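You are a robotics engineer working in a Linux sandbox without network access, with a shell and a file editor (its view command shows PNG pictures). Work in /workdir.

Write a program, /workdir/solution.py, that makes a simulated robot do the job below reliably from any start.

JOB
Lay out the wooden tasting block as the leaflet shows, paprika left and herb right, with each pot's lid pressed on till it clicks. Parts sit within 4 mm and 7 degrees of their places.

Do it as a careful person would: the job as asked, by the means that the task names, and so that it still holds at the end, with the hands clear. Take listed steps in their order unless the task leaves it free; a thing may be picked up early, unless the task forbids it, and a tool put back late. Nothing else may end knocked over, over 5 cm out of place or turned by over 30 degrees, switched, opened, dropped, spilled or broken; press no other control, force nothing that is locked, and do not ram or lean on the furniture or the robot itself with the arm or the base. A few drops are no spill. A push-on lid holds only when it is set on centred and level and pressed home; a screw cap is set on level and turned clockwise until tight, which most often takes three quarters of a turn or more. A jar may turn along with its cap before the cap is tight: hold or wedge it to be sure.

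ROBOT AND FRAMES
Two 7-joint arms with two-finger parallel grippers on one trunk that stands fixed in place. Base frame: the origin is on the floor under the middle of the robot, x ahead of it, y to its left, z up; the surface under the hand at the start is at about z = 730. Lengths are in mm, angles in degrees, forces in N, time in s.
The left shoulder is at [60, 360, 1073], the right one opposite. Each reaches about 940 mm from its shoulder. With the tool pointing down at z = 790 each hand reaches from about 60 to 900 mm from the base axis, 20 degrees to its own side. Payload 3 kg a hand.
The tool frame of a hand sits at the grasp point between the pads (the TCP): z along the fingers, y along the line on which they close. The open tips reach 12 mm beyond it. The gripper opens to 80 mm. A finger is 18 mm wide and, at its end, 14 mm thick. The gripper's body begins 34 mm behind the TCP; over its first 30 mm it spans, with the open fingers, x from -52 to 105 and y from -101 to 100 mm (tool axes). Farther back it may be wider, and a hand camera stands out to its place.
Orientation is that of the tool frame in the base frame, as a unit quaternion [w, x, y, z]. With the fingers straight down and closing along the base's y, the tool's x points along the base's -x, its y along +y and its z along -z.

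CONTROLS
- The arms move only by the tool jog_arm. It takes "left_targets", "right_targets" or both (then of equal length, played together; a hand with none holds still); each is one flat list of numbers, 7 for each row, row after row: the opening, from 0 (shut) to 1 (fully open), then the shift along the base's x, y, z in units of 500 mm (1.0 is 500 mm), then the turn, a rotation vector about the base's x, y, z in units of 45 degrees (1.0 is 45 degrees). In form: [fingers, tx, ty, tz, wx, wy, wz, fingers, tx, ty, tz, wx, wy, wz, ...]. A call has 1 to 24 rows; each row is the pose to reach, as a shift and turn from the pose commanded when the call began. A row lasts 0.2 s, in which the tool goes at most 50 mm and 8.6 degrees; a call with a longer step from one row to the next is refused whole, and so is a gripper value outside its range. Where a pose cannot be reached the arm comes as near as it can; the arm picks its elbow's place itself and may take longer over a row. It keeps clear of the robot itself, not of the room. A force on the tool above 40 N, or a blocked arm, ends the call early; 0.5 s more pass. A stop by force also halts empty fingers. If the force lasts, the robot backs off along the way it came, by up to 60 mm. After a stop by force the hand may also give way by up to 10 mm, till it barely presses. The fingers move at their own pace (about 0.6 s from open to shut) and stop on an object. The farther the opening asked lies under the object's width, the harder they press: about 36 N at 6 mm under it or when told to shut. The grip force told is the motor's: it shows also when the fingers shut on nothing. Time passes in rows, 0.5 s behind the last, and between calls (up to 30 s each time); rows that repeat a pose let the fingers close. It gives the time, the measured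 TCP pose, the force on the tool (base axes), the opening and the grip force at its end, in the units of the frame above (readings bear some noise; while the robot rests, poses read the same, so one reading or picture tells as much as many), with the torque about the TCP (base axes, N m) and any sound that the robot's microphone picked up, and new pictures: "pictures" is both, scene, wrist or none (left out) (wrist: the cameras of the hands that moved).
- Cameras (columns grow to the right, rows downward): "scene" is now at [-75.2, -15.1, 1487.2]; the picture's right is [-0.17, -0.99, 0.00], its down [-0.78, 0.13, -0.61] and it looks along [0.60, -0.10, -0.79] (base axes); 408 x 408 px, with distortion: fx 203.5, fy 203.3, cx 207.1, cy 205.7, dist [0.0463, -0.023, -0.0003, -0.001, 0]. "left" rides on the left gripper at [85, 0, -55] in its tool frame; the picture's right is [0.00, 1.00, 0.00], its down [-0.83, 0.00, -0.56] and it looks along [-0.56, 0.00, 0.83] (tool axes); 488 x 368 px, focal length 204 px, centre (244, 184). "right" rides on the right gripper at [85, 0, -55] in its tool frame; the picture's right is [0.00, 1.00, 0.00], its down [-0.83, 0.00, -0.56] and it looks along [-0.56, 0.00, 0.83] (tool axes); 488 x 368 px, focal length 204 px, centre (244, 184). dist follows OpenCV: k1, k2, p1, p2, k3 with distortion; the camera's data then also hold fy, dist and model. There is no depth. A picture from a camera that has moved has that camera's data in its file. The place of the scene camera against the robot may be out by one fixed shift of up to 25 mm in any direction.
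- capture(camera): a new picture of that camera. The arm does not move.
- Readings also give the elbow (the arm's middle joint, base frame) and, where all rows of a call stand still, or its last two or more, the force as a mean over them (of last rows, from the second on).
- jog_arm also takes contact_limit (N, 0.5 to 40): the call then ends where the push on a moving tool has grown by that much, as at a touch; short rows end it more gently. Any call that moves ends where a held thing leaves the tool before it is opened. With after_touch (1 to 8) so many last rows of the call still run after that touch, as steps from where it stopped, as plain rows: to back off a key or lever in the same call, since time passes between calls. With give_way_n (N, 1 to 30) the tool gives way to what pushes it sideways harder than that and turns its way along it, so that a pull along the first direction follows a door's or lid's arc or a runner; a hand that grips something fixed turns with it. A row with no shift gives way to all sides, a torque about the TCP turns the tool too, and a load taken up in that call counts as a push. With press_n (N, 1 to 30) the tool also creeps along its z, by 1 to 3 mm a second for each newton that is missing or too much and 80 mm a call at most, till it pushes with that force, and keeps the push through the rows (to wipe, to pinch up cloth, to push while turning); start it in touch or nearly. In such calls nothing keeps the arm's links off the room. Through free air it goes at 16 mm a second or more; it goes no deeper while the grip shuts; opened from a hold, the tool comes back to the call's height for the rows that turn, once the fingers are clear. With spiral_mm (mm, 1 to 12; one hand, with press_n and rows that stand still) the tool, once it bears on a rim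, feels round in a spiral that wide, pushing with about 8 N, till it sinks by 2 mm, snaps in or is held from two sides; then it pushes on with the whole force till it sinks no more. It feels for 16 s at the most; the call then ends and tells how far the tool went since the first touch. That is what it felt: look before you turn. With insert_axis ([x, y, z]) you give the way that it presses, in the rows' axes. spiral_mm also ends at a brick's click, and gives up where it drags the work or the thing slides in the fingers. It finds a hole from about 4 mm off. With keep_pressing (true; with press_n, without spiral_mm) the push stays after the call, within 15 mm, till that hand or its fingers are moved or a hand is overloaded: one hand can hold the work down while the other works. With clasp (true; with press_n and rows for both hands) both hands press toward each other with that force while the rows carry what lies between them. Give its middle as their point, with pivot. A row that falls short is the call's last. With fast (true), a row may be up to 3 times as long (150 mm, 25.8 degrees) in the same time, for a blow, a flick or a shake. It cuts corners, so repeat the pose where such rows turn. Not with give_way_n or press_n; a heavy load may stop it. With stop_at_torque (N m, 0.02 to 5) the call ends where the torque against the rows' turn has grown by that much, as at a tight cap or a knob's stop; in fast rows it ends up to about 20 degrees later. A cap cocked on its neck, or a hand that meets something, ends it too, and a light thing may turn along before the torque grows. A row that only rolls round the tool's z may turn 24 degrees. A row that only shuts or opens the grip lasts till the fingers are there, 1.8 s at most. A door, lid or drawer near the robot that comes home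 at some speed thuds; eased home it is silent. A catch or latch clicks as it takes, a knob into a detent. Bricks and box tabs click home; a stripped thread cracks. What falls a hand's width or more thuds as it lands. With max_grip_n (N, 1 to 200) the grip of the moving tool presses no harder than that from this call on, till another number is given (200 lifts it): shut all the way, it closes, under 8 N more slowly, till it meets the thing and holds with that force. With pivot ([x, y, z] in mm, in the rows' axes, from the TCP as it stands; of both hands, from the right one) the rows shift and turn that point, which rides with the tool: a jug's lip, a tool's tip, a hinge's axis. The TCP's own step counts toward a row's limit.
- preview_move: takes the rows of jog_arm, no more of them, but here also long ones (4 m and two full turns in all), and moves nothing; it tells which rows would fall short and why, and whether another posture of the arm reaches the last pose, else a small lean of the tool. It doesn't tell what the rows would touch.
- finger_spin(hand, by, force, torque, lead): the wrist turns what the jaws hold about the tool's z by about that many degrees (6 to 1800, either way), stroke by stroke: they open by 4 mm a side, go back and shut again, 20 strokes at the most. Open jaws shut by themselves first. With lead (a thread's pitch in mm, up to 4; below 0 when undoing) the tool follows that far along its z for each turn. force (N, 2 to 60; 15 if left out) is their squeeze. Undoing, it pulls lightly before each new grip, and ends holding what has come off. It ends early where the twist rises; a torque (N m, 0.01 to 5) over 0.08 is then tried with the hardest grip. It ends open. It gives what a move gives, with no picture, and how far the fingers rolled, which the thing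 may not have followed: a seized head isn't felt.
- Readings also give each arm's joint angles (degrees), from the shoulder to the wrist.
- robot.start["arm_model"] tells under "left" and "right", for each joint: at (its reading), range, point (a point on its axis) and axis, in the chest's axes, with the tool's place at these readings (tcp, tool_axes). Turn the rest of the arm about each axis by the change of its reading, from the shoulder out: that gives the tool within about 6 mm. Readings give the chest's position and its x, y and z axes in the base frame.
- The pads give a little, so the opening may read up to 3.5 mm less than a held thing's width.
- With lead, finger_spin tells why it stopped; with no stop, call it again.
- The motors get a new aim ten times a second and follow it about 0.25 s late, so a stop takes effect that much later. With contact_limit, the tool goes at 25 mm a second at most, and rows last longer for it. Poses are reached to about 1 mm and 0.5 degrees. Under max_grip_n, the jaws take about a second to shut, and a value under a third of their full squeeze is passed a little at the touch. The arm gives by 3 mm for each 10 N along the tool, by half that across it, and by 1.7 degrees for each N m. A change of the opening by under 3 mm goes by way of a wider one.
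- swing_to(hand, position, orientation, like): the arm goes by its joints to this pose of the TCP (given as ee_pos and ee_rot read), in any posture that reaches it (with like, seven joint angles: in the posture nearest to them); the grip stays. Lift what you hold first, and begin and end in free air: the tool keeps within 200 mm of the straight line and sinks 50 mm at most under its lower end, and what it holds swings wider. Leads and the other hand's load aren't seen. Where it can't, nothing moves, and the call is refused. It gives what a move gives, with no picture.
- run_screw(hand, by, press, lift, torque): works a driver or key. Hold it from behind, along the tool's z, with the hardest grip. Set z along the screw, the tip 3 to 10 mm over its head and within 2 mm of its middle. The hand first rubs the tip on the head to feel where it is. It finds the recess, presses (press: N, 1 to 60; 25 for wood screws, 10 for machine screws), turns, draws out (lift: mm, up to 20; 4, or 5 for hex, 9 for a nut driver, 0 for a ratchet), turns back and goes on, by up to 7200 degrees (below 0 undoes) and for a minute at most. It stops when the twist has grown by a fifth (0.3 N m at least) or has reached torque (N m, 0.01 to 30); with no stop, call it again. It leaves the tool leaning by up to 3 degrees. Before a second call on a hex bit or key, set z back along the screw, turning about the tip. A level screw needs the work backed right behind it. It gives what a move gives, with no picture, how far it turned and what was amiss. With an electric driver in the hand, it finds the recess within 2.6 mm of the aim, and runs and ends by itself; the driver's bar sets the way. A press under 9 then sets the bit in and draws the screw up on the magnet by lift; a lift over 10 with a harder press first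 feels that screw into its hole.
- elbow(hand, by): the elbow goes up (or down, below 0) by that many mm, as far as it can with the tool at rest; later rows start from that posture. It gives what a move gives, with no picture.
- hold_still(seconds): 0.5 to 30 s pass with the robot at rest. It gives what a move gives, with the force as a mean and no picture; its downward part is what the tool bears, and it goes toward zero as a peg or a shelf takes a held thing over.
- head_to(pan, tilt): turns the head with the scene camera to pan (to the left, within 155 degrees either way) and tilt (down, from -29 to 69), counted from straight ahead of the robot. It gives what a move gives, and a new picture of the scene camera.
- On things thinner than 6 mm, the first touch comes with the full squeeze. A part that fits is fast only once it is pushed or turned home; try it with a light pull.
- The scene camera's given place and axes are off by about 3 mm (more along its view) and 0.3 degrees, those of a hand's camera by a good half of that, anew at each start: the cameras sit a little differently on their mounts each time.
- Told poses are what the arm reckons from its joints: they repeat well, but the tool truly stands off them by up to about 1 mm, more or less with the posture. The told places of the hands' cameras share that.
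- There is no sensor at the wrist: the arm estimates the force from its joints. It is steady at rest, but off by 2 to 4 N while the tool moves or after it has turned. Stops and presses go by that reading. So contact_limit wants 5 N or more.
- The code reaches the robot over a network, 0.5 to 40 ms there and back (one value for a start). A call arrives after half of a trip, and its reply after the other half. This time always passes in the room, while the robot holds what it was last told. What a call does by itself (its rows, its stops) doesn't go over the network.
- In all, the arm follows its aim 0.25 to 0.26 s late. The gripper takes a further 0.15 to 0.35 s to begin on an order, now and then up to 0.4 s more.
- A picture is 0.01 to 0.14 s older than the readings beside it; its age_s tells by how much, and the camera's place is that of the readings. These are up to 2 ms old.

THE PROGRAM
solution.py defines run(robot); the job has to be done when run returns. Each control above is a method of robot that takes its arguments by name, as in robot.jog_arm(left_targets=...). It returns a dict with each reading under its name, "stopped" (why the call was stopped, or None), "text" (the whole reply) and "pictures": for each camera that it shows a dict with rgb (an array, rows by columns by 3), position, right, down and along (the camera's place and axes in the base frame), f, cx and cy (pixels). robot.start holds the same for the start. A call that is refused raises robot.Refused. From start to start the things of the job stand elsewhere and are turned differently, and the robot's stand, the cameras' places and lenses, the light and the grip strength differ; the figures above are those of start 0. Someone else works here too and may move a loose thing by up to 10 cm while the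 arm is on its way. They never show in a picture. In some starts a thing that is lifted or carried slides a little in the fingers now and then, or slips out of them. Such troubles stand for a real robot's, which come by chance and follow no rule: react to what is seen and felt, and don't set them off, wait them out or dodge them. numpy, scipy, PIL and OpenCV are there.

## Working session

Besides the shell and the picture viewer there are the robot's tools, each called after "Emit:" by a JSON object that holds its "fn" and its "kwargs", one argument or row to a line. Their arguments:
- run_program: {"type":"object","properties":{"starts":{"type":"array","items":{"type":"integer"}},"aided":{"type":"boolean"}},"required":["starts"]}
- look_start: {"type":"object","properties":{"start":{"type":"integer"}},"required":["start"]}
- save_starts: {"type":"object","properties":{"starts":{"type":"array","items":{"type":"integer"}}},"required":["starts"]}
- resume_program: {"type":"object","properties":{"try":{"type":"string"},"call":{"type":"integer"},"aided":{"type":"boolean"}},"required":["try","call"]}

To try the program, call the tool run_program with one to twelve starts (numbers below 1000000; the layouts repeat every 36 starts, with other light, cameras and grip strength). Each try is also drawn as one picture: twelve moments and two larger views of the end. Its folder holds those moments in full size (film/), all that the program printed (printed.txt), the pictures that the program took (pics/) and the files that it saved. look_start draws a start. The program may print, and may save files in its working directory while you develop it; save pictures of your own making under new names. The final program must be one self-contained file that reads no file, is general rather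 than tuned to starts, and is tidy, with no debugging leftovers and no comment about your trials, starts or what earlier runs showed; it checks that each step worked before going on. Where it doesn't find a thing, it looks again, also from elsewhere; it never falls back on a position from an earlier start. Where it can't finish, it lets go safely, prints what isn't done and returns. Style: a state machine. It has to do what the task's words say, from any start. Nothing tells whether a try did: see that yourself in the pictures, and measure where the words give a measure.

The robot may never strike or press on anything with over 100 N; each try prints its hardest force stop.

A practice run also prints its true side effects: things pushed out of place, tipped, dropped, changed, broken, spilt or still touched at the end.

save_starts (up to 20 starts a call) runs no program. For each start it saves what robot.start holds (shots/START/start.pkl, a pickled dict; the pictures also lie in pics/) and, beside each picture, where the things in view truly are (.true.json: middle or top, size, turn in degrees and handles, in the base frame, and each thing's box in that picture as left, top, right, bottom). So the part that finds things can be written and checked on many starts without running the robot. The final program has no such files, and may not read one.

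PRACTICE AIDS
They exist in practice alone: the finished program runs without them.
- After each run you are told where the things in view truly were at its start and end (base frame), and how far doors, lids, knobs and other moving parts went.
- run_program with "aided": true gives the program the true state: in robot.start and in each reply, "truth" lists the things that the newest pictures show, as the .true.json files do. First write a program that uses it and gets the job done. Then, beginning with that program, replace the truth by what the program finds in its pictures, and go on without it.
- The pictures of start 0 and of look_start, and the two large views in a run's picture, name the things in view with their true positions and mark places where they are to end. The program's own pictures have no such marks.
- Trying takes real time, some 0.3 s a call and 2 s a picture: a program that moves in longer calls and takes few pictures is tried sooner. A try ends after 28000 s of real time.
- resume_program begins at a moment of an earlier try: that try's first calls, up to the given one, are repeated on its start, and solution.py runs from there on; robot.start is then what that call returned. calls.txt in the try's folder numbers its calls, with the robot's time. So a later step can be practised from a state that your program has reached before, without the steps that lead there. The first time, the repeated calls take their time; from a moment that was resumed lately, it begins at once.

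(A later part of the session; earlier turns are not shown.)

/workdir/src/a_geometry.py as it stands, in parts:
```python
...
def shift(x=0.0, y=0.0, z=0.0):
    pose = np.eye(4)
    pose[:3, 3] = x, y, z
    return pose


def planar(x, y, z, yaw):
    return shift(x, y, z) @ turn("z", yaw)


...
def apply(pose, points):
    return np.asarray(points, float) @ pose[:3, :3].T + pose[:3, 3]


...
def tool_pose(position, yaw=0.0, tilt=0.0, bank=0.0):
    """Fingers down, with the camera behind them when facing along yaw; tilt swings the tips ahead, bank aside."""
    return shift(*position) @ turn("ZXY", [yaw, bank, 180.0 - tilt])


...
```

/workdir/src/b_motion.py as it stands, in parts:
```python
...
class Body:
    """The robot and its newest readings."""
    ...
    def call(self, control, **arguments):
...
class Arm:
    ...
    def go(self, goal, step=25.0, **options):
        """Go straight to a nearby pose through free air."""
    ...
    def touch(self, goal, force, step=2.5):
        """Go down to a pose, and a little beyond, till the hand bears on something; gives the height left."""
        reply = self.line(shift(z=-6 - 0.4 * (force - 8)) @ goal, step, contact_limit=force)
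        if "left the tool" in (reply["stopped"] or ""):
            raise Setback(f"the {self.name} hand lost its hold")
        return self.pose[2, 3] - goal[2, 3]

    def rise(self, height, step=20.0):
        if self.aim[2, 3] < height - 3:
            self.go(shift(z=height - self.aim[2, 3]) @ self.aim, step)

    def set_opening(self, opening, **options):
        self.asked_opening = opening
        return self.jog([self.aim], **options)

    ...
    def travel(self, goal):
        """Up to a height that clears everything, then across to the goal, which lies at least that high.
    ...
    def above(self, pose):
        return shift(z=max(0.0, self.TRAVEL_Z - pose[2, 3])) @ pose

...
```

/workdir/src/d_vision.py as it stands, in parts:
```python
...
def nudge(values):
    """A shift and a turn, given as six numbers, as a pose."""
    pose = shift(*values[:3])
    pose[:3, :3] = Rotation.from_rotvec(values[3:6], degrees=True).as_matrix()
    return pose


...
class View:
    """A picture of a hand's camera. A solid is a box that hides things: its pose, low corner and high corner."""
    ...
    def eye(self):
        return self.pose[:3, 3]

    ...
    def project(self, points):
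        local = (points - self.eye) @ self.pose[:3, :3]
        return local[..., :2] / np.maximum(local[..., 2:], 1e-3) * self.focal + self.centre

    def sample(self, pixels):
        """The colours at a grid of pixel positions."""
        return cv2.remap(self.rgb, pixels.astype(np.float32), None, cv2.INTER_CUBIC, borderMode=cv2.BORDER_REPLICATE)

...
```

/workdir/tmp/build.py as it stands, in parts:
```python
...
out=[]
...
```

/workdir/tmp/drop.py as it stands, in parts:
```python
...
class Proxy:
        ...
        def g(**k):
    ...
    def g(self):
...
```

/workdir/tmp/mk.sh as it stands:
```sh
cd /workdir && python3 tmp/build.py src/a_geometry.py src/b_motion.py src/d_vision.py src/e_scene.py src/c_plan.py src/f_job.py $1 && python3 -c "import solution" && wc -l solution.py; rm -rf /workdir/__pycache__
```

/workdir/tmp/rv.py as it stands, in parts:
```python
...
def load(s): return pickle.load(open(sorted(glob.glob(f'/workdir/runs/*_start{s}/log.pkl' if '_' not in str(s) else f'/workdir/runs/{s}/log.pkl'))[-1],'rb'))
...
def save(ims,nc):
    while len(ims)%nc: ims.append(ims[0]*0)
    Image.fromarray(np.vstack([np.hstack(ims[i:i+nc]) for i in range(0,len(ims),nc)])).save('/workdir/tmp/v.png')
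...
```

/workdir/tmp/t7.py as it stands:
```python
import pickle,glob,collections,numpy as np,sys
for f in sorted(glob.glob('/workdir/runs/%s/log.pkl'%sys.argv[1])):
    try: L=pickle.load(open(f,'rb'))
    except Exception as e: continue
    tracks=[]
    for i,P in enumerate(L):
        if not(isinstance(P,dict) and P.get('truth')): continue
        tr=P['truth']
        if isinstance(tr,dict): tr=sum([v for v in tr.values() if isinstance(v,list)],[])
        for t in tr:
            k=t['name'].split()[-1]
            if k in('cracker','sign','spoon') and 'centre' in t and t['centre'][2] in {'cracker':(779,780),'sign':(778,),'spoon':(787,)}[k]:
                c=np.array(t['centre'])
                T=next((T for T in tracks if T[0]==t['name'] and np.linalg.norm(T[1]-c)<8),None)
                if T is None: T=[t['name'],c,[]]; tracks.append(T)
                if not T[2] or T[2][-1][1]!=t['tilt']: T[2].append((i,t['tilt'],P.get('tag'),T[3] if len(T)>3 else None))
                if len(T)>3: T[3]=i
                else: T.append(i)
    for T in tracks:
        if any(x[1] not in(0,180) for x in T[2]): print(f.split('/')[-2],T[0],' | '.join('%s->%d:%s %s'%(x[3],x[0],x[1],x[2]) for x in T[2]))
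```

Emit:
{"fn": "run_program", "kwargs": {
  "starts": [287,282,274,314,297,284,286,283],
  "aided": true
}}

```text
start 287: the program ran to its end; ended at 547 s after 385 calls; force stops 0; side effects: none; picture: runs/031_start287/film.png
truly, at the start (base frame, mm): tasting block middle [486.0, -46.0, 752.0], turned -175.0 degrees; paprika cracker middle [541.0, -276.0, 777.0], turned -93.0 degrees; paprika cracker middle [566.0, 195.0, 777.0], turned -93.0 degrees; paprika cracker middle [538.0, -332.0, 777.0], turned -93.0 degrees; paprika dip pot middle [692.0, 66.0, 759.0], turned -114.0 degrees; tasting spoon middle [542.0, 90.0, 785.0], turned -93.0 degrees; paprika sign middle [553.0, -378.0, 776.0], turned -93.0 degrees; herb cracker middle [568.0, 223.0, 777.0], turned -93.0 degrees; herb cracker middle [539.0, -304.0, 777.0], turned -93.0 degrees; herb cracker middle [565.0, 167.0, 777.0], turned -93.0 degrees; herb dip pot middle [733.0, -245.0, 759.0], turned 6.0 degrees; tasting spoon middle [515.0, -409.0, 785.0], turned -93.0 degrees; herb sign middle [580.0, 121.0, 776.0], turned -93.0 degrees; orange pot lid middle [743.0, -332.0, 746.0], turned 5.0 degrees; green pot lid middle [666.0, 161.0, 746.0], turned 146.0 degrees; slotted holder middle [564.0, 156.0, 750.0], turned -93.0 degrees
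truly, at the end (base frame, mm): tasting block middle [486.0, -46.0, 752.0], turned -175.0 degrees; paprika cracker middle [564.0, -73.0, 779.0], turned -175.0 degrees; paprika cracker middle [514.0, -79.0, 779.0], turned -175.0 degrees; paprika cracker middle [538.0, -76.0, 779.0], turned -175.0 degrees; tasting spoon middle [590.0, 0.0, 787.0], turned -175.0 degrees; paprika sign middle [597.0, -72.0, 778.0], turned -175.0 degrees; herb cracker middle [468.0, -82.0, 779.0], turned -175.0 degrees; herb cracker middle [442.0, -84.0, 779.0], turned -175.0 degrees; herb cracker middle [418.0, -86.0, 779.0], turned -175.0 degrees; orange pot lid middle [529.0, -5.0, 783.0], turned 85.0 degrees; green pot lid middle [439.0, -13.0, 783.0], turned 105.0 degrees; slotted holder middle [537.0, -343.0, 750.0], turned -93.0 degrees; red cloth middle [640.0, -614.0, 735.0], its own corners [[775.0, -543.0, 731.0], [768.0, -689.0, 731.0], [517.0, -714.0, 731.0], [510.0, -578.0, 731.0]], 56% lying open; cream cloth middle [657.0, 400.0, 739.0], its own corners [[534.0, 305.0, 731.0], [541.0, 456.0, 731.0], [779.0, 501.0, 731.0], [778.0, 340.0, 731.0]], 43% lying open; slotted holder middle [564.0, 156.0, 750.0], turned -93.0 degrees
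Done: every part is in its place, and both lids clicked.

start 282: the program ran to its end; ended at 638 s after 425 calls; force stops 0; side effects: none; picture: runs/031_start282/film.png
truly, at the start (base frame, mm): tasting block middle [705.0, -90.0, 752.0], turned -172.0 degrees; paprika cracker middle [675.0, -293.0, 777.0], turned -90.0 degrees; paprika cracker middle [675.0, 179.0, 777.0], turned -90.0 degrees; paprika cracker middle [675.0, -349.0, 777.0], turned -90.0 degrees; paprika dip pot middle [880.0, 54.0, 759.0], turned 177.0 degrees; tasting spoon middle [657.0, 73.0, 785.0], turned -90.0 degrees; paprika sign middle [693.0, -394.0, 776.0], turned -90.0 degrees; herb cracker middle [675.0, 207.0, 777.0], turned -90.0 degrees; herb cracker middle [675.0, -321.0, 777.0], turned -90.0 degrees; herb cracker middle [675.0, 151.0, 777.0], turned -90.0 degrees; herb dip pot middle [829.0, -372.0, 759.0], turned -13.0 degrees; tasting spoon middle [657.0, -427.0, 785.0], turned -90.0 degrees; herb sign middle [693.0, 106.0, 776.0], turned -90.0 degrees; orange pot lid middle [785.0, -450.0, 746.0], turned 81.0 degrees; green pot lid middle [895.0, 212.0, 746.0], turned 66.0 degrees; slotted holder middle [675.0, 140.0, 750.0], turned -90.0 degrees
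truly, at the end (base frame, mm): tasting block middle [705.0, -90.0, 752.0], turned -172.0 degrees; paprika cracker middle [731.0, -123.0, 779.0], turned -172.0 degrees; paprika cracker middle [783.0, -116.0, 779.0], turned -172.0 degrees; paprika cracker middle [757.0, -120.0, 779.0], turned -172.0 degrees; paprika dip pot middle [745.0, -46.0, 765.0], turned 18.0 degrees; tasting spoon middle [804.0, -39.0, 787.0], turned -172.0 degrees; paprika sign middle [817.0, -111.0, 778.0], turned -172.0 degrees; herb cracker middle [664.0, -130.0, 780.0], turned -172.0 degrees; herb cracker middle [691.0, -128.0, 779.0], turned -172.0 degrees; herb cracker middle [636.0, -134.0, 779.0], turned -172.0 degrees; herb dip pot middle [655.0, -57.0, 765.0], turned 92.0 degrees; tasting spoon middle [598.0, -67.0, 787.0], turned -172.0 degrees; herb sign middle [603.0, -140.0, 778.0], turned -172.0 degrees; orange pot lid middle [745.0, -46.0, 783.0], turned 173.0 degrees; green pot lid middle [655.0, -57.0, 783.0], turned 41.0 degrees; slotted holder middle [675.0, -360.0, 750.0], turned -90.0 degrees
Done: every part is in its place, and both lids clicked.

start 274: the program ran to its end; ended at 643 s after 425 calls; force stops 0; side effects: none; picture: runs/031_start274/film.png
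truly, at the start (base frame, mm): tasting block middle [626.0, -242.0, 752.0], turned 19.0 degrees; paprika cracker middle [675.0, -393.0, 777.0], turned -90.0 degrees; paprika cracker middle [675.0, 79.0, 777.0], turned -90.0 degrees; paprika cracker middle [675.0, -449.0, 777.0], turned -90.0 degrees; paprika dip pot middle [760.0, 21.0, 759.0], turned -157.0 degrees; tasting spoon middle [657.0, -27.0, 785.0], turned -90.0 degrees; paprika sign middle [693.0, -494.0, 776.0], turned -90.0 degrees; herb cracker middle [675.0, 107.0, 777.0], turned -90.0 degrees; herb cracker middle [675.0, -421.0, 777.0], turned -90.0 degrees; herb cracker middle [675.0, 51.0, 777.0], turned -90.0 degrees; herb dip pot middle [859.0, -416.0, 759.0], turned 171.0 degrees; tasting spoon middle [657.0, -527.0, 785.0], turned -90.0 degrees; herb sign middle [693.0, 6.0, 776.0], turned -90.0 degrees; orange pot lid middle [808.0, -556.0, 746.0], turned 26.0 degrees; green pot lid middle [824.0, 102.0, 746.0], turned -132.0 degrees; slotted holder middle [675.0, 40.0, 750.0], turned -90.0 degrees
truly, at the end (base frame, mm): tasting block middle [626.0, -242.0, 752.0], turned 19.0 degrees; paprika cracker middle [594.0, -215.0, 779.0], turned 19.0 degrees; paprika cracker middle [542.0, -233.0, 779.0], turned 19.0 degrees; paprika cracker middle [567.0, -225.0, 779.0], turned 19.0 degrees; paprika dip pot middle [596.0, -291.0, 765.0], turned -58.0 degrees; tasting spoon middle [737.0, -244.0, 787.0], turned 19.0 degrees; paprika sign middle [513.0, -243.0, 778.0], turned 19.0 degrees; herb cracker middle [633.0, -203.0, 779.0], turned 19.0 degrees; herb cracker middle [658.0, -193.0, 779.0], turned 19.0 degrees; herb cracker middle [686.0, -184.0, 779.0], turned 19.0 degrees; herb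 dip pot middle [682.0, -262.0, 765.0], turned 131.0 degrees; tasting spoon middle [540.0, -310.0, 787.0], turned 19.0 degrees; herb sign middle [718.0, -173.0, 778.0], turned 19.0 degrees; orange pot lid middle [596.0, -291.0, 783.0], turned 123.0 degrees; green pot lid middle [682.0, -262.0, 783.0], turned 124.0 degrees; slotted holder middle [675.0, -460.0, 750.0], turned -90.0 degrees
Done: every part is in its place, and both lids clicked.

start 314: the program ran to its end; ended at 650 s after 435 calls; force stops 0; side effects: none; picture: runs/031_start314/film.png
truly, at the start (base frame, mm): tasting block middle [720.0, -172.0, 752.0], turned -92.0 degrees; paprika cracker middle [702.0, -366.0, 777.0], turned -92.0 degrees; paprika cracker middle [716.0, 106.0, 777.0], turned -92.0 degrees; paprika cracker middle [701.0, -422.0, 777.0], turned -92.0 degrees; paprika dip pot middle [879.0, -2.0, 759.0], turned -97.0 degrees; tasting spoon middle [695.0, 1.0, 785.0], turned -92.0 degrees; paprika sign middle [717.0, -467.0, 776.0], turned -92.0 degrees; herb cracker middle [717.0, 134.0, 777.0], turned -92.0 degrees; herb cracker middle [701.0, -394.0, 777.0], turned -92.0 degrees; herb cracker middle [715.0, 78.0, 777.0], turned -92.0 degrees; herb dip pot middle [884.0, -261.0, 759.0], turned -83.0 degrees; tasting spoon middle [680.0, -499.0, 785.0], turned -92.0 degrees; herb sign middle [732.0, 33.0, 776.0], turned -92.0 degrees; orange pot lid middle [897.0, -459.0, 746.0], turned -87.0 degrees; green pot lid middle [832.0, 176.0, 746.0], turned 68.0 degrees; spice jar middle [470.0, -623.0, 1340.0], turned 168.0 degrees
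truly, at the end (base frame, mm): tasting block middle [720.0, -172.0, 752.0], turned -92.0 degrees; paprika cracker middle [756.0, -151.0, 779.0], turned -92.0 degrees; paprika cracker middle [757.0, -99.0, 779.0], turned -92.0 degrees; paprika cracker middle [757.0, -125.0, 779.0], turned -92.0 degrees; paprika dip pot middle [684.0, -125.0, 765.0], turned -134.0 degrees; tasting spoon middle [685.0, -68.0, 787.0], turned -92.0 degrees; paprika sign middle [758.0, -66.0, 778.0], turned -92.0 degrees; herb cracker middle [752.0, -246.0, 779.0], turned -92.0 degrees; herb cracker middle [754.0, -194.0, 779.0], turned -92.0 degrees; herb cracker middle [753.0, -221.0, 779.0], turned -92.0 degrees; herb dip pot middle [680.0, -215.0, 765.0], turned -92.0 degrees; tasting spoon middle [677.0, -275.0, 787.0], turned -92.0 degrees; herb sign middle [751.0, -282.0, 778.0], turned -92.0 degrees; orange pot lid middle [684.0, -125.0, 783.0], turned -59.0 degrees; green pot lid middle [680.0, -215.0, 783.0], turned -68.0 degrees; slotted holder middle [700.0, -433.0, 750.0], turned -92.0 degrees
Done: every part is in its place, and both lids clicked.

start 297: the program ran to its end; ended at 594 s after 415 calls; force stops 0; side effects: none; picture: runs/031_start297/film.png
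truly, at the start (base frame, mm): tasting block middle [675.0, -112.0, 752.0], turned -57.0 degrees; paprika cracker middle [614.0, -292.0, 777.0], turned -91.0 degrees; paprika cracker middle [622.0, 180.0, 777.0], turned -91.0 degrees; paprika cracker middle [613.0, -348.0, 777.0], turned -91.0 degrees; paprika dip pot middle [718.0, 80.0, 759.0], turned 28.0 degrees; tasting spoon middle [602.0, 74.0, 785.0], turned -91.0 degrees; paprika sign middle [631.0, -393.0, 776.0], turned -91.0 degrees; herb cracker middle [622.0, 208.0, 777.0], turned -91.0 degrees; herb cracker middle [614.0, -320.0, 777.0], turned -91.0 degrees; herb cracker middle [621.0, 152.0, 777.0], turned -91.0 degrees; herb dip pot middle [825.0, -384.0, 759.0], turned -177.0 degrees; tasting spoon middle [594.0, -425.0, 785.0], turned -91.0 degrees; herb sign middle [638.0, 107.0, 776.0], turned -91.0 degrees; orange pot lid middle [781.0, -474.0, 745.0], turned -58.0 degrees; green pot lid middle [842.0, 188.0, 746.0], turned -24.0 degrees; slotted holder middle [613.0, -359.0, 750.0], turned -91.0 degrees
truly, at the end (base frame, mm): tasting block middle [675.0, -112.0, 752.0], turned -57.0 degrees; paprika cracker middle [693.0, -74.0, 779.0], turned -57.0 degrees; paprika cracker middle [664.0, -30.0, 779.0], turned -57.0 degrees; paprika cracker middle [679.0, -52.0, 779.0], turned -57.0 degrees; paprika dip pot middle [619.0, -95.0, 765.0], turned 12.0 degrees; tasting spoon middle [586.0, -46.0, 787.0], turned -57.0 degrees; paprika sign middle [646.0, -3.0, 778.0], turned -57.0 degrees; herb cracker middle [746.0, -153.0, 779.0], turned -57.0 degrees; herb cracker middle [716.0, -112.0, 779.0], turned -57.0 degrees; herb cracker middle [731.0, -132.0, 779.0], turned -57.0 degrees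; herb dip pot middle [669.0, -171.0, 765.0], turned -143.0 degrees; tasting spoon middle [700.0, -220.0, 787.0], turned -56.0 degrees; herb sign middle [764.0, -182.0, 778.0], turned -57.0 degrees; orange pot lid middle [619.0, -95.0, 783.0], turned 56.0 degrees; green pot lid middle [669.0, -171.0, 783.0], turned -7.0 degrees; slotted holder middle [613.0, -359.0, 750.0], turned -91.0 degrees
Done: every part is in its place, and both lids clicked.

start 284: the program ran to its end; ended at 557 s after 384 calls; force stops 0; side effects: none; picture: runs/031_start284/film.png
truly, at the start (base frame, mm): tasting block middle [658.0, -169.0, 752.0], turned -177.0 degrees; paprika cracker middle [612.0, -353.0, 777.0], turned -91.0 degrees; paprika cracker middle [619.0, 119.0, 777.0], turned -91.0 degrees; paprika cracker middle [612.0, -409.0, 777.0], turned -91.0 degrees; paprika dip pot middle [799.0, -37.0, 759.0], turned 168.0 degrees; tasting spoon middle [599.0, 13.0, 785.0], turned -91.0 degrees; paprika sign middle [629.0, -454.0, 776.0], turned -91.0 degrees; herb cracker middle [619.0, 147.0, 777.0], turned -91.0 degrees; herb cracker middle [612.0, -381.0, 777.0], turned -91.0 degrees; herb cracker middle [618.0, 91.0, 777.0], turned -91.0 degrees; herb dip pot middle [802.0, -453.0, 759.0], turned 85.0 degrees; tasting spoon middle [593.0, -487.0, 785.0], turned -91.0 degrees; herb sign middle [636.0, 46.0, 776.0], turned -91.0 degrees; orange pot lid middle [767.0, -519.0, 746.0], turned -84.0 degrees; green pot lid middle [760.0, 43.0, 746.0], turned -104.0 degrees; slotted holder middle [618.0, 80.0, 750.0], turned -91.0 degrees
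truly, at the end (base frame, mm): tasting block middle [658.0, -169.0, 752.0], turned -177.0 degrees; paprika cracker middle [682.0, -203.0, 779.0], turned -177.0 degrees; paprika cracker middle [734.0, -200.0, 779.0], turned -177.0 degrees; paprika cracker middle [708.0, -202.0, 779.0], turned -177.0 degrees; paprika dip pot middle [700.0, -128.0, 765.0], turned 58.0 degrees; tasting spoon middle [759.0, -125.0, 787.0], turned -177.0 degrees; paprika sign middle [767.0, -198.0, 778.0], turned -177.0 degrees; herb cracker middle [637.0, -205.0, 779.0], turned -177.0 degrees; herb cracker middle [612.0, -207.0, 779.0], turned -177.0 degrees; herb cracker middle [586.0, -207.0, 779.0], turned -177.0 degrees; herb dip pot middle [612.0, -132.0, 765.0], turned -169.0 degrees; tasting spoon middle [551.0, -136.0, 787.0], turned -177.0 degrees; herb sign middle [552.0, -209.0, 778.0], turned -177.0 degrees; orange pot lid middle [700.0, -128.0, 783.0], turned 9.0 degrees; green pot lid middle [612.0, -132.0, 783.0], turned -152.0 degrees; slotted holder middle [611.0, -420.0, 750.0], turned -91.0 degrees
Done: every part is in its place, and both lids clicked.

start 286: the program ran to its end; ended at 641 s after 425 calls; force stops 0; side effects: none; picture: runs/031_start286/film.png
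truly, at the start (base frame, mm): tasting block middle [656.0, -119.0, 752.0], turned -36.0 degrees; paprika cracker middle [675.0, -293.0, 777.0], turned -90.0 degrees; paprika cracker middle [675.0, 179.0, 777.0], turned -90.0 degrees; paprika cracker middle [675.0, -349.0, 777.0], turned -90.0 degrees; paprika dip pot middle [876.0, -4.0, 759.0], turned -62.0 degrees; tasting spoon middle [657.0, 73.0, 785.0], turned -90.0 degrees; paprika sign middle [693.0, -394.0, 776.0], turned -90.0 degrees; herb cracker middle [675.0, 207.0, 777.0], turned -90.0 degrees; herb cracker middle [675.0, -321.0, 777.0], turned -90.0 degrees; herb cracker middle [675.0, 151.0, 777.0], turned -90.0 degrees; herb dip pot middle [850.0, -210.0, 759.0], turned -156.0 degrees; tasting spoon middle [657.0, -427.0, 785.0], turned -90.0 degrees; herb sign middle [693.0, 106.0, 776.0], turned -90.0 degrees; orange pot lid middle [765.0, -306.0, 746.0], turned -38.0 degrees; green pot lid middle [794.0, 119.0, 746.0], turned 79.0 degrees; slotted holder middle [675.0, 140.0, 750.0], turned -90.0 degrees
truly, at the end (base frame, mm): tasting block middle [656.0, -119.0, 752.0], turned -36.0 degrees; paprika cracker middle [659.0, -79.0, 779.0], turned -36.0 degrees; paprika cracker middle [619.0, -48.0, 779.0], turned -36.0 degrees; paprika cracker middle [638.0, -64.0, 779.0], turned -36.0 degrees; paprika dip pot middle [596.0, -123.0, 765.0], turned 104.0 degrees; tasting spoon middle [549.0, -88.0, 787.0], turned -36.0 degrees; paprika sign middle [590.0, -27.0, 778.0], turned -36.0 degrees; herb cracker middle [694.0, -104.0, 779.0], turned -36.0 degrees; herb cracker middle [715.0, -120.0, 779.0], turned -36.0 degrees; herb cracker middle [737.0, -136.0, 779.0], turned -36.0 degrees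; herb dip pot middle [670.0, -178.0, 765.0], turned -120.0 degrees; tasting spoon middle [718.0, -212.0, 787.0], turned -36.0 degrees; herb sign middle [764.0, -156.0, 778.0], turned -36.0 degrees; orange pot lid middle [596.0, -123.0, 783.0], turned -4.0 degrees; green pot lid middle [670.0, -178.0, 783.0], turned 101.0 degrees; slotted holder middle [675.0, -360.0, 750.0], turned -90.0 degrees
Done: every part is in its place, and both lids clicked.

start 283: the program ran to its end; ended at 580 s after 401 calls; force stops 0; side effects: none; picture: runs/031_start283/film.png
truly, at the start (base frame, mm): tasting block middle [645.0, -122.0, 752.0], turned -154.0 degrees; paprika cracker middle [666.0, -300.0, 777.0], turned -90.0 degrees; paprika cracker middle [667.0, 172.0, 777.0], turned -90.0 degrees; paprika cracker middle [666.0, -356.0, 777.0], turned -90.0 degrees; paprika dip pot middle [826.0, 83.0, 759.0], turned -94.0 degrees; tasting spoon middle [648.0, 66.0, 785.0], turned -90.0 degrees; paprika sign middle [683.0, -401.0, 776.0], turned -90.0 degrees; herb cracker middle [667.0, 200.0, 777.0], turned -90.0 degrees; herb cracker middle [666.0, -328.0, 777.0], turned -90.0 degrees; herb cracker middle [667.0, 144.0, 777.0], turned -90.0 degrees; herb dip pot middle [868.0, -323.0, 759.0], turned 127.0 degrees; tasting spoon middle [647.0, -434.0, 785.0], turned -90.0 degrees; herb sign middle [685.0, 99.0, 776.0], turned -90.0 degrees; orange pot lid middle [749.0, -367.0, 746.0], turned 6.0 degrees; green pot lid middle [850.0, 184.0, 746.0], turned -10.0 degrees; slotted holder middle [667.0, 133.0, 750.0], turned -90.0 degrees
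truly, at the end (base frame, mm): tasting block middle [645.0, -122.0, 752.0], turned -154.0 degrees; paprika cracker middle [680.0, -144.0, 779.0], turned -154.0 degrees; paprika cracker middle [726.0, -121.0, 779.0], turned -154.0 degrees; paprika cracker middle [703.0, -132.0, 779.0], turned -154.0 degrees; paprika dip pot middle [668.0, -68.0, 765.0], turned -145.0 degrees; tasting spoon middle [721.0, -41.0, 787.0], turned -154.0 degrees; paprika sign middle [757.0, -105.0, 778.0], turned -154.0 degrees; herb cracker middle [641.0, -162.0, 779.0], turned -153.0 degrees; herb cracker middle [594.0, -187.0, 779.0], turned -154.0 degrees; herb cracker middle [618.0, -173.0, 779.0], turned -153.0 degrees; herb dip pot middle [588.0, -109.0, 765.0], turned 60.0 degrees; tasting spoon middle [534.0, -134.0, 787.0], turned -154.0 degrees; herb sign middle [564.0, -201.0, 778.0], turned -154.0 degrees; orange pot lid middle [668.0, -68.0, 783.0], turned 108.0 degrees; green pot lid middle [588.0, -109.0, 783.0], turned -39.0 degrees; slotted holder middle [666.0, -367.0, 750.0], turned -90.0 degrees
Done: every part is in its place, and both lids clicked.
```

```bash
cd /workdir/tmp; python3 t7.py '031*' | cut -c1-230; python3 - <<'E'
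import pickle
L=pickle.load(open('/workdir/runs/031_start287/log.pkl','rb'))
print([t for t in L[-1]['truth'] if 'cracker' in t['name']][:3])
E
for s in 287 282 274 286 297; do echo $s; grep "touch\|INSERT\|PRESS" ../runs/031_start$s/notes.txt | awk '{ if ($3=="touch") printf "%s ", $6; else printf "| %s%s@%s: ", substr($4,1,1), substr($5,1,3), $NF }'; echo; done
```

```text
031_start274 paprika cracker None->13:4 release paprika cracker | 22->23:0 release paprika cracker | 42->43:3 release paprika sign | 77->78:4 release herb lid | 82->83:0 release spoon
031_start274 paprika cracker None->18:0 release paprika cracker | 82->83:7 release spoon
031_start274 paprika cracker None->23:0 release paprika cracker | 82->83:7 release spoon
031_start274 herb cracker None->28:0 release herb cracker | 82->83:7 release spoon
031_start274 herb cracker None->33:0 release herb cracker | 82->83:6 release spoon
031_start282 herb cracker None->28:0 release herb cracker | 32->33:7 release herb cracker
031_start282 herb cracker None->33:4 release herb cracker
031_start286 paprika cracker None->23:5 release paprika cracker
031_start287 paprika cracker None->13:0 release paprika cracker | 37->38:6 release herb cracker | 47->48:7 release herb sign
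031_start287 paprika cracker None->18:0 release paprika cracker | 67->68:7 release herb lid | 77->78:0 release spoon
031_start287 paprika cracker None->23:0 release paprika cracker | 67->68:7 release herb lid | 77->78:0 release spoon
031_start287 herb cracker None->28:0 release herb cracker | 67->68:7 release herb lid | 77->78:0 release spoon
031_start287 herb cracker None->33:0 release herb cracker | 67->68:7 release herb lid | 77->78:0 release spoon
031_start287 herb cracker None->38:0 release herb cracker | 47->48:5 release herb sign | 67->68:0 release herb lid | 77->78:6 release spoon
031_start287 tasting spoon None->73:0 release spoon | 77->78:6 release spoon
031_start297 herb cracker None->33:6 release herb cracker | 37->38:0 release herb cracker
031_start314 tasting spoon None->88:3 release spoon
[{'name': 'paprika cracker', 'centre': [564.0, -73.0, 779.0], 'size': [3.0, 54.0, 67.0], 'yaw': -175.0, 'tilt': 0, 'foot_top_z': [746.0, 813.0]}, {'name': 'paprika cracker', 'centre': [514.0, -79.0, 779.0], 'size': [3.0, 54.0, 67.0], 'yaw': -175.0, 'tilt': 7, 'foot_top_z': [746.0, 813.0]}, {'name': 'paprika cracker', 'centre': [538.0, -76.0, 779.0], 'size': [3.0, 54.0, 67.0], 'yaw': -175.0, 'tilt': 0, 'foot_top_z': [746.0, 813.0]}]
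287
| PCRA@13: -0.4 | PCRA@18: -0.0 | PCRA@23: -0.0 | HCRA@28: 1.0 | HCRA@33: 0.1 | HCRA@38: -2.3 | PSIG@43: 0.1 | HSIG@48: -5.8 | PPOT@53: -0.2 | HPOT@58: 0.1 | PLID@63: 5.0 | HLID@68: 1.9 | Spic@73: -0.4 | Spic@78: -5.7 
282
| PCRA@13: -0.2 | PCRA@18: 0.3 | PCRA@23: 0.2 | HCRA@28: -0.2 | HCRA@33: 0.4 | HCRA@38: 0.3 | PSIG@43: -0.2 | HSIG@48: 0.2 | PPOT@53: -0.2 | PPOT@58: -0.2 | HPOT@63: 7.8 | PLID@68: 0.7 -1.0 | HLID@73: 0.9 -1.3 | Spic@78: -0.2 | Spic@83: 0.0 
274
| PCRA@13: 0.6 | PCRA@18: 0.1 | PCRA@23: -0.0 | HCRA@28: -0.0 | HCRA@33: 0.1 | HCRA@38: 0.4 | PSIG@43: -3.1 | HSIG@48: -0.0 | PPOT@53: 0.4 | HPOT@63: 0.5 | PLID@68: 0.7 -1.0 | HLID@73: -0.4 | HLID@78: 5.5 -1.0 | Spic@83: -0.3 | Spic@88: 0.6 
286
| PCRA@13: 0.3 | PCRA@18: 0.4 | PCRA@23: 0.3 | HCRA@28: -0.0 | HCRA@33: 0.6 | HCRA@38: -0.2 | PSIG@43: 0.2 | HSIG@48: -0.7 | PPOT@53: 0.1 | PPOT@58: 0.3 | HPOT@63: -0.4 | PLID@68: 0.3 -2.1 | HLID@73: 1.1 -1.5 | Spic@78: -0.0 | Spic@83: 0.8 
297
| PCRA@13: 0.6 | PCRA@18: 0.4 | PCRA@23: 0.2 | HCRA@28: 0.2 | HCRA@33: -0.6 | HCRA@38: -0.1 | PSIG@43: -0.0 | HSIG@48: 0.2 | PPOT@53: 0.4 | HPOT@58: 0.4 | PLID@63: 0.9 | PLID@68: 1.0 -1.2 | HLID@73: 1.3 -1.3 | Spic@78: 0.1 | Spic@83: 0.2 
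```

```bash
cd /workdir; cp solution.py tmp/solution_030.py; tail -3 runs/031_start287/calls.txt | cut -c1-200; tail -2 runs/031_start274/calls.txt | cut -c1-200; grep "fit block" runs/031_start287/notes.txt | tail -1;  grep "fit block" runs/031_start274/notes.txt | tail -1; grep mount runs/031_start287/notes.txt runs/031_start274/notes.txt; cat tmp/build.py; ls tmp | tr '\n' ' '
```

```text
383 544.7 s swing_to
384 546.0 s swing_to
385 547.0 s hold_still
424 642.3 s swing_to
425 643.3 s hold_still
 542.3 #382     fit block 3 n270 s0.85 l0.92 d0.12 a1.00 move 0.5 -0.4 0.01 (487.4 -46.4 764.0 y-174.9 l0.0)
 639.5 #423     fit block 3 n222 s0.84 l0.95 d0.13 a0.99 move 0.2 0.0 -0.10 (626.3 -240.9 764.0 y18.6 l0.0)
runs/031_start287/notes.txt:  64.9 #48   mount left [ 1.8  0.1 -0. ] [-0.35 -1.17  1.93] [-0.14 -0.01  0.01]
runs/031_start287/notes.txt:  64.9 #48   mount right [0. 0. 0.] [0.07 0.88 4.04] [-0.17  0.09  0.05]
runs/031_start274/notes.txt:  70.0 #48   mount left [-1.1  0.7 -0. ] [ 0.83 -1.33  1.7 ] [-0.09  0.08  0.02]
runs/031_start274/notes.txt:  70.0 #48   mount right [0. 0. 0.] [-0.34 -2.91  0.37] [-0.06 -0.01 -0.01]
import sys,re
files=sys.argv[1:]
out=[]
for f in files:
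    s=open(f).read()
    s=re.sub(r'^from [a-z]_\w+ import \*\n','',s,flags=re.M)
    out.append(s.strip('\n'))
open('/workdir/solution.py','w').write('\n\n\n'.join(out)+'\n')
aided1.py an.py b1.py build.py c_019_start19.pkl c_019_start3.pkl c_019_start4.pkl c_019_start6.pkl c_019_start7.pkl c_019_start8.pkl ca.py cal0.py cl.py col.py d1.py d2.py d3.py d4.py d5.py d6.py d7.py d8.py dev.py drop.py dropfix.py e1.py e2.py e3.py e4.py ed.py endv.py ev.py f0.py g1.py g2.py g3.py g4.py g5.py geo.py h1.py ikfit.py lib.py m.py mk.sh mkdrop.sh mounts.pkl mv.py nn.sh o1.txt o2.txt off.py p0.py p1.py p2.py p3.py p4.py p5.py probe.py q1.py q2.pkl q2.py r1.py r2.py r3.py rv.py s0_left.png s0_right.png s1.py s2.py s3.py s4.py s5.py scenes0.png scenes1.png scenes2.png solution_030.py src_v1 src_v2 src_v3 st.py st2.py sv.py t1.py t2.py t3.py t4.py t5.py t6.py t7.py t8.py t9.py truth.py v.png v.py w.png w1.py zoom.py 
```

```bash
cd /workdir; cat > tmp/x1.py <<'E'
import pickle
BLOCK=planar(487.4,-46.4,764,-174.9); JOBS=[(-22,-1)]; 
def tilts(r):
    return [(t['centre'][:2],t['tilt']) for t in r.get('truth') or [] if 'cracker' in t['name']]
def run(robot):
    body=Body(robot); arm=body.arms['right']; out=[]
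    def shot(x,tag):
        for dx in (0,-14,14):
            pose=BLOCK@tool_pose((x+dx,35,70),-90,30)
            arm.travel(arm.above(pose)) if dx==0 else None
            arm.go(pose,10); body.call('hold_still',seconds=1.0)
            r=body.call('capture',camera='right'); out.append((tag,x,dx,r['pictures']['right']))
        print(tag,tilts(r)); arm.rise(910)
    arm.set_opening(80)
    for x,side in JOBS:
        shot(x,'before')
        arm.set_opening(0,max_grip_n=200)
        top=min((BLOCK@tool_pose((x+side*6.5,35,49+12),yaw) for yaw in(0,180)),key=arm.kinematics.strain)
        arm.travel(arm.above(top)); arm.go(shift(z=10)@top,10)
        left=arm.touch(top,5,step=1.5); print('left',left,body.reading['right_wrist_force'],body.reading.get('stopped'))
        r=body.call('capture',camera='right'); print('pressed',tilts(r))
        arm.go(shift(*(-side*7*BLOCK[:3,0]))@arm.aim,1.5); print(body.reading['right_wrist_force'])
        r=body.call('capture',camera='right'); print('dragged',tilts(r))
        arm.go(shift(z=10)@arm.aim,2.5); arm.rise(910); arm.set_opening(80)
        shot(x,'after')
    pickle.dump(out,open('x.pkl','wb'))
E
sh tmp/mk.sh tmp/x1.py
```

```text
1935 solution.py
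```

Emit:
{"fn": "resume_program", "kwargs": {
  "try": "031_start287",
  "call": 385,
  "aided": true
}}

```text
start 287: the program ran to its end; ended at 594 s after 38 calls; force stops 0; side effects: none; picture: runs/032_start287/film.png
truly, at the start (base frame, mm): tasting block middle [486.0, -46.0, 752.0], turned -175.0 degrees; paprika cracker middle [541.0, -276.0, 777.0], turned -93.0 degrees; paprika cracker middle [566.0, 195.0, 777.0], turned -93.0 degrees; paprika cracker middle [538.0, -332.0, 777.0], turned -93.0 degrees; paprika dip pot middle [692.0, 66.0, 759.0], turned -114.0 degrees; tasting spoon middle [542.0, 90.0, 785.0], turned -93.0 degrees; paprika sign middle [553.0, -378.0, 776.0], turned -93.0 degrees; herb cracker middle [568.0, 223.0, 777.0], turned -93.0 degrees; herb cracker middle [539.0, -304.0, 777.0], turned -93.0 degrees; herb cracker middle [565.0, 167.0, 777.0], turned -93.0 degrees; herb dip pot middle [733.0, -245.0, 759.0], turned 6.0 degrees; tasting spoon middle [515.0, -409.0, 785.0], turned -93.0 degrees; herb sign middle [580.0, 121.0, 776.0], turned -93.0 degrees; orange pot lid middle [743.0, -332.0, 746.0], turned 5.0 degrees; green pot lid middle [666.0, 161.0, 746.0], turned 146.0 degrees; slotted holder middle [564.0, 156.0, 750.0], turned -93.0 degrees
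truly, at the end (base frame, mm): tasting block middle [486.0, -46.0, 752.0], turned -175.0 degrees; paprika cracker middle [564.0, -73.0, 779.0], turned -175.0 degrees; paprika cracker middle [511.0, -79.0, 779.0], turned -175.0 degrees; paprika cracker middle [538.0, -75.0, 779.0], turned -175.0 degrees; paprika dip pot middle [529.0, -5.0, 765.0], turned -66.0 degrees; tasting spoon middle [590.0, 0.0, 787.0], turned -175.0 degrees; paprika sign middle [597.0, -72.0, 778.0], turned -175.0 degrees; herb cracker middle [468.0, -82.0, 779.0], turned -175.0 degrees; herb cracker middle [442.0, -84.0, 779.0], turned -175.0 degrees; herb cracker middle [418.0, -86.0, 779.0], turned -175.0 degrees; herb dip pot middle [439.0, -13.0, 765.0], turned 85.0 degrees; tasting spoon middle [380.0, -17.0, 787.0], turned -173.0 degrees; herb sign middle [382.0, -91.0, 778.0], turned -175.0 degrees; orange pot lid middle [529.0, -5.0, 783.0], turned 85.0 degrees; green pot lid middle [439.0, -13.0, 783.0], turned 105.0 degrees; white prep board middle [625.0, -98.0, 735.0], turned -93.0 degrees
before [([564.0, -73.0], 0), ([514.0, -79.0], 7), ([538.0, -76.0], 0), ([468.0, -82.0], 0), ([442.0, -84.0], 0), ([418.0, -86.0], 6)]
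left 0.10000000000002274 [1.3, 0.0, -0.6] stopped in row 10 (right hand): the force on the tool changed by as much as was asked; the commanded pose now lies on the row's line, as far along as the tool got
pressed [([564.0, -73.0], 0), ([514.0, -79.0], 7), ([538.0, -75.0], 0), ([468.0, -82.0], 0), ([442.0, -84.0], 0), ([418.0, -86.0], 6)]
[1.7, -1.1, 0.3]
dragged [([564.0, -73.0], 0), ([511.0, -79.0], 1), ([538.0, -75.0], 0), ([468.0, -82.0], 0), ([442.0, -84.0], 0), ([418.0, -86.0], 6)]
after [([564.0, -73.0], 0), ([511.0, -79.0], 0), ([538.0, -75.0], 0), ([468.0, -82.0], 0), ([442.0, -84.0], 0), ([418.0, -86.0], 6)]
```

```bash
cd /workdir/tmp; cat > x2.py <<'E'
from rv import *
O=pickle.load(open('/workdir/runs/%s/x.pkl'%sys.argv[1],'rb'))
ims=[np.ascontiguousarray(cv2.resize(P['rgb'][::-1,::-1][60:368,94:394],None,fx=1.7,fy=1.7,interpolation=cv2.INTER_CUBIC)) for _,_,_,P in O]
save(ims,3)
E
python3 x2.py 032_start287
```

```text
(no output)
```

View /workdir/tmp/v.png

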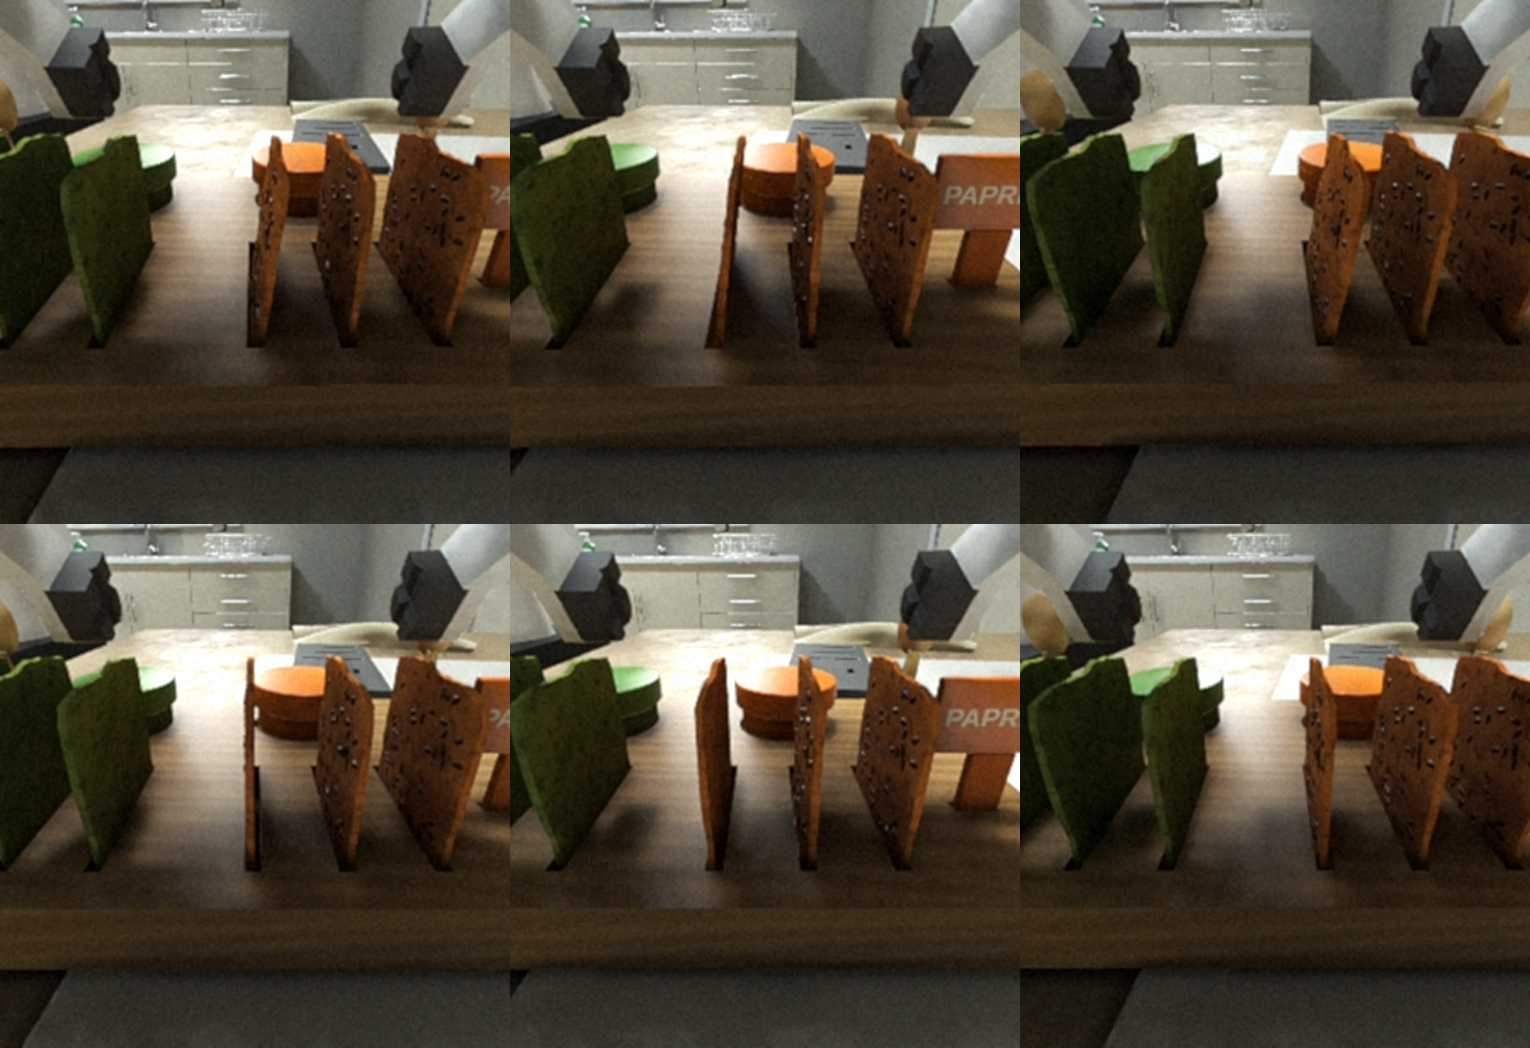

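```bash
cd /workdir/tmp; cat > x3.py <<'E'
from rv import *
O=pickle.load(open('/workdir/runs/032_start287/x.pkl','rb'))
B=planar(487.4,-46.4,764,-174.9); M=nudge(np.array([0.07,0.88,4.04,-0.17,0.09,0.05]))
xs=np.arange(-36,-12,0.05); zs=np.arange(46,0,-0.1)
ims=[]; R={}
for tag,x,dx,P in O:
    v=View(P,NS(bias=np.eye(4),mount=M),[])
    G=np.stack(np.broadcast_arrays(xs[None],62.0,zs[:,None]),-1)
    im=v.sample(v.project(apply(B,G))); R[tag,dx]=im; ims.append(np.clip(im*1.8,0,255).astype(np.uint8))
save(ims,3)
def edge(im,sign,guess):
    f=cv2.GaussianBlur(im[...,0]-1.3*im[...,1],(0,0),sigmaX=3,sigmaY=8); g=np.gradient(f,axis=1)*sign
    out=[]
    for i,z in enumerate(zs):
        c=np.abs(xs-guess(z))<1.3; j=np.argmax(np.where(c,g[i],-1e9)); out.append(xs[j])
    return np.array(out)
for dx,sign in((-14,-1),(0,-1),(14,1),(0,1)):
    e={}
    for tag,th,x0 in(('before',-7,-22.9),('after',0,-21.0)):
        a,b=np.tan(np.radians(th)),x0-sign*1.5
        for it in range(3):
            E_=edge(R[tag,dx],sign,lambda z:a*z+b); c=(zs>5)&(zs<33); a,b=np.polyfit(zs[c],E_[c],1)
        e[tag]=(np.degrees(np.arctan(a)),b,np.std(E_[c]-a*zs[c]-b))
    print(dx,sign,np.round(e['before'],2),np.round(e['after'],2),round(e['before'][0]-e['after'][0],2))
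E
python3 x3.py
```

```text
-14 -1 [-11.35 -19.99   0.14] [  1.29 -20.62   0.14] -12.64
0 -1 [ -5.56 -22.21   0.72] [ -0.57 -20.14   0.08] -4.99
14 1 [ -5.39 -25.1    0.31] [  2.17 -23.35   0.18] -7.55
0 1 [ -6.15 -25.15   0.42] [ -1.6  -22.82   0.4 ] -4.55
```

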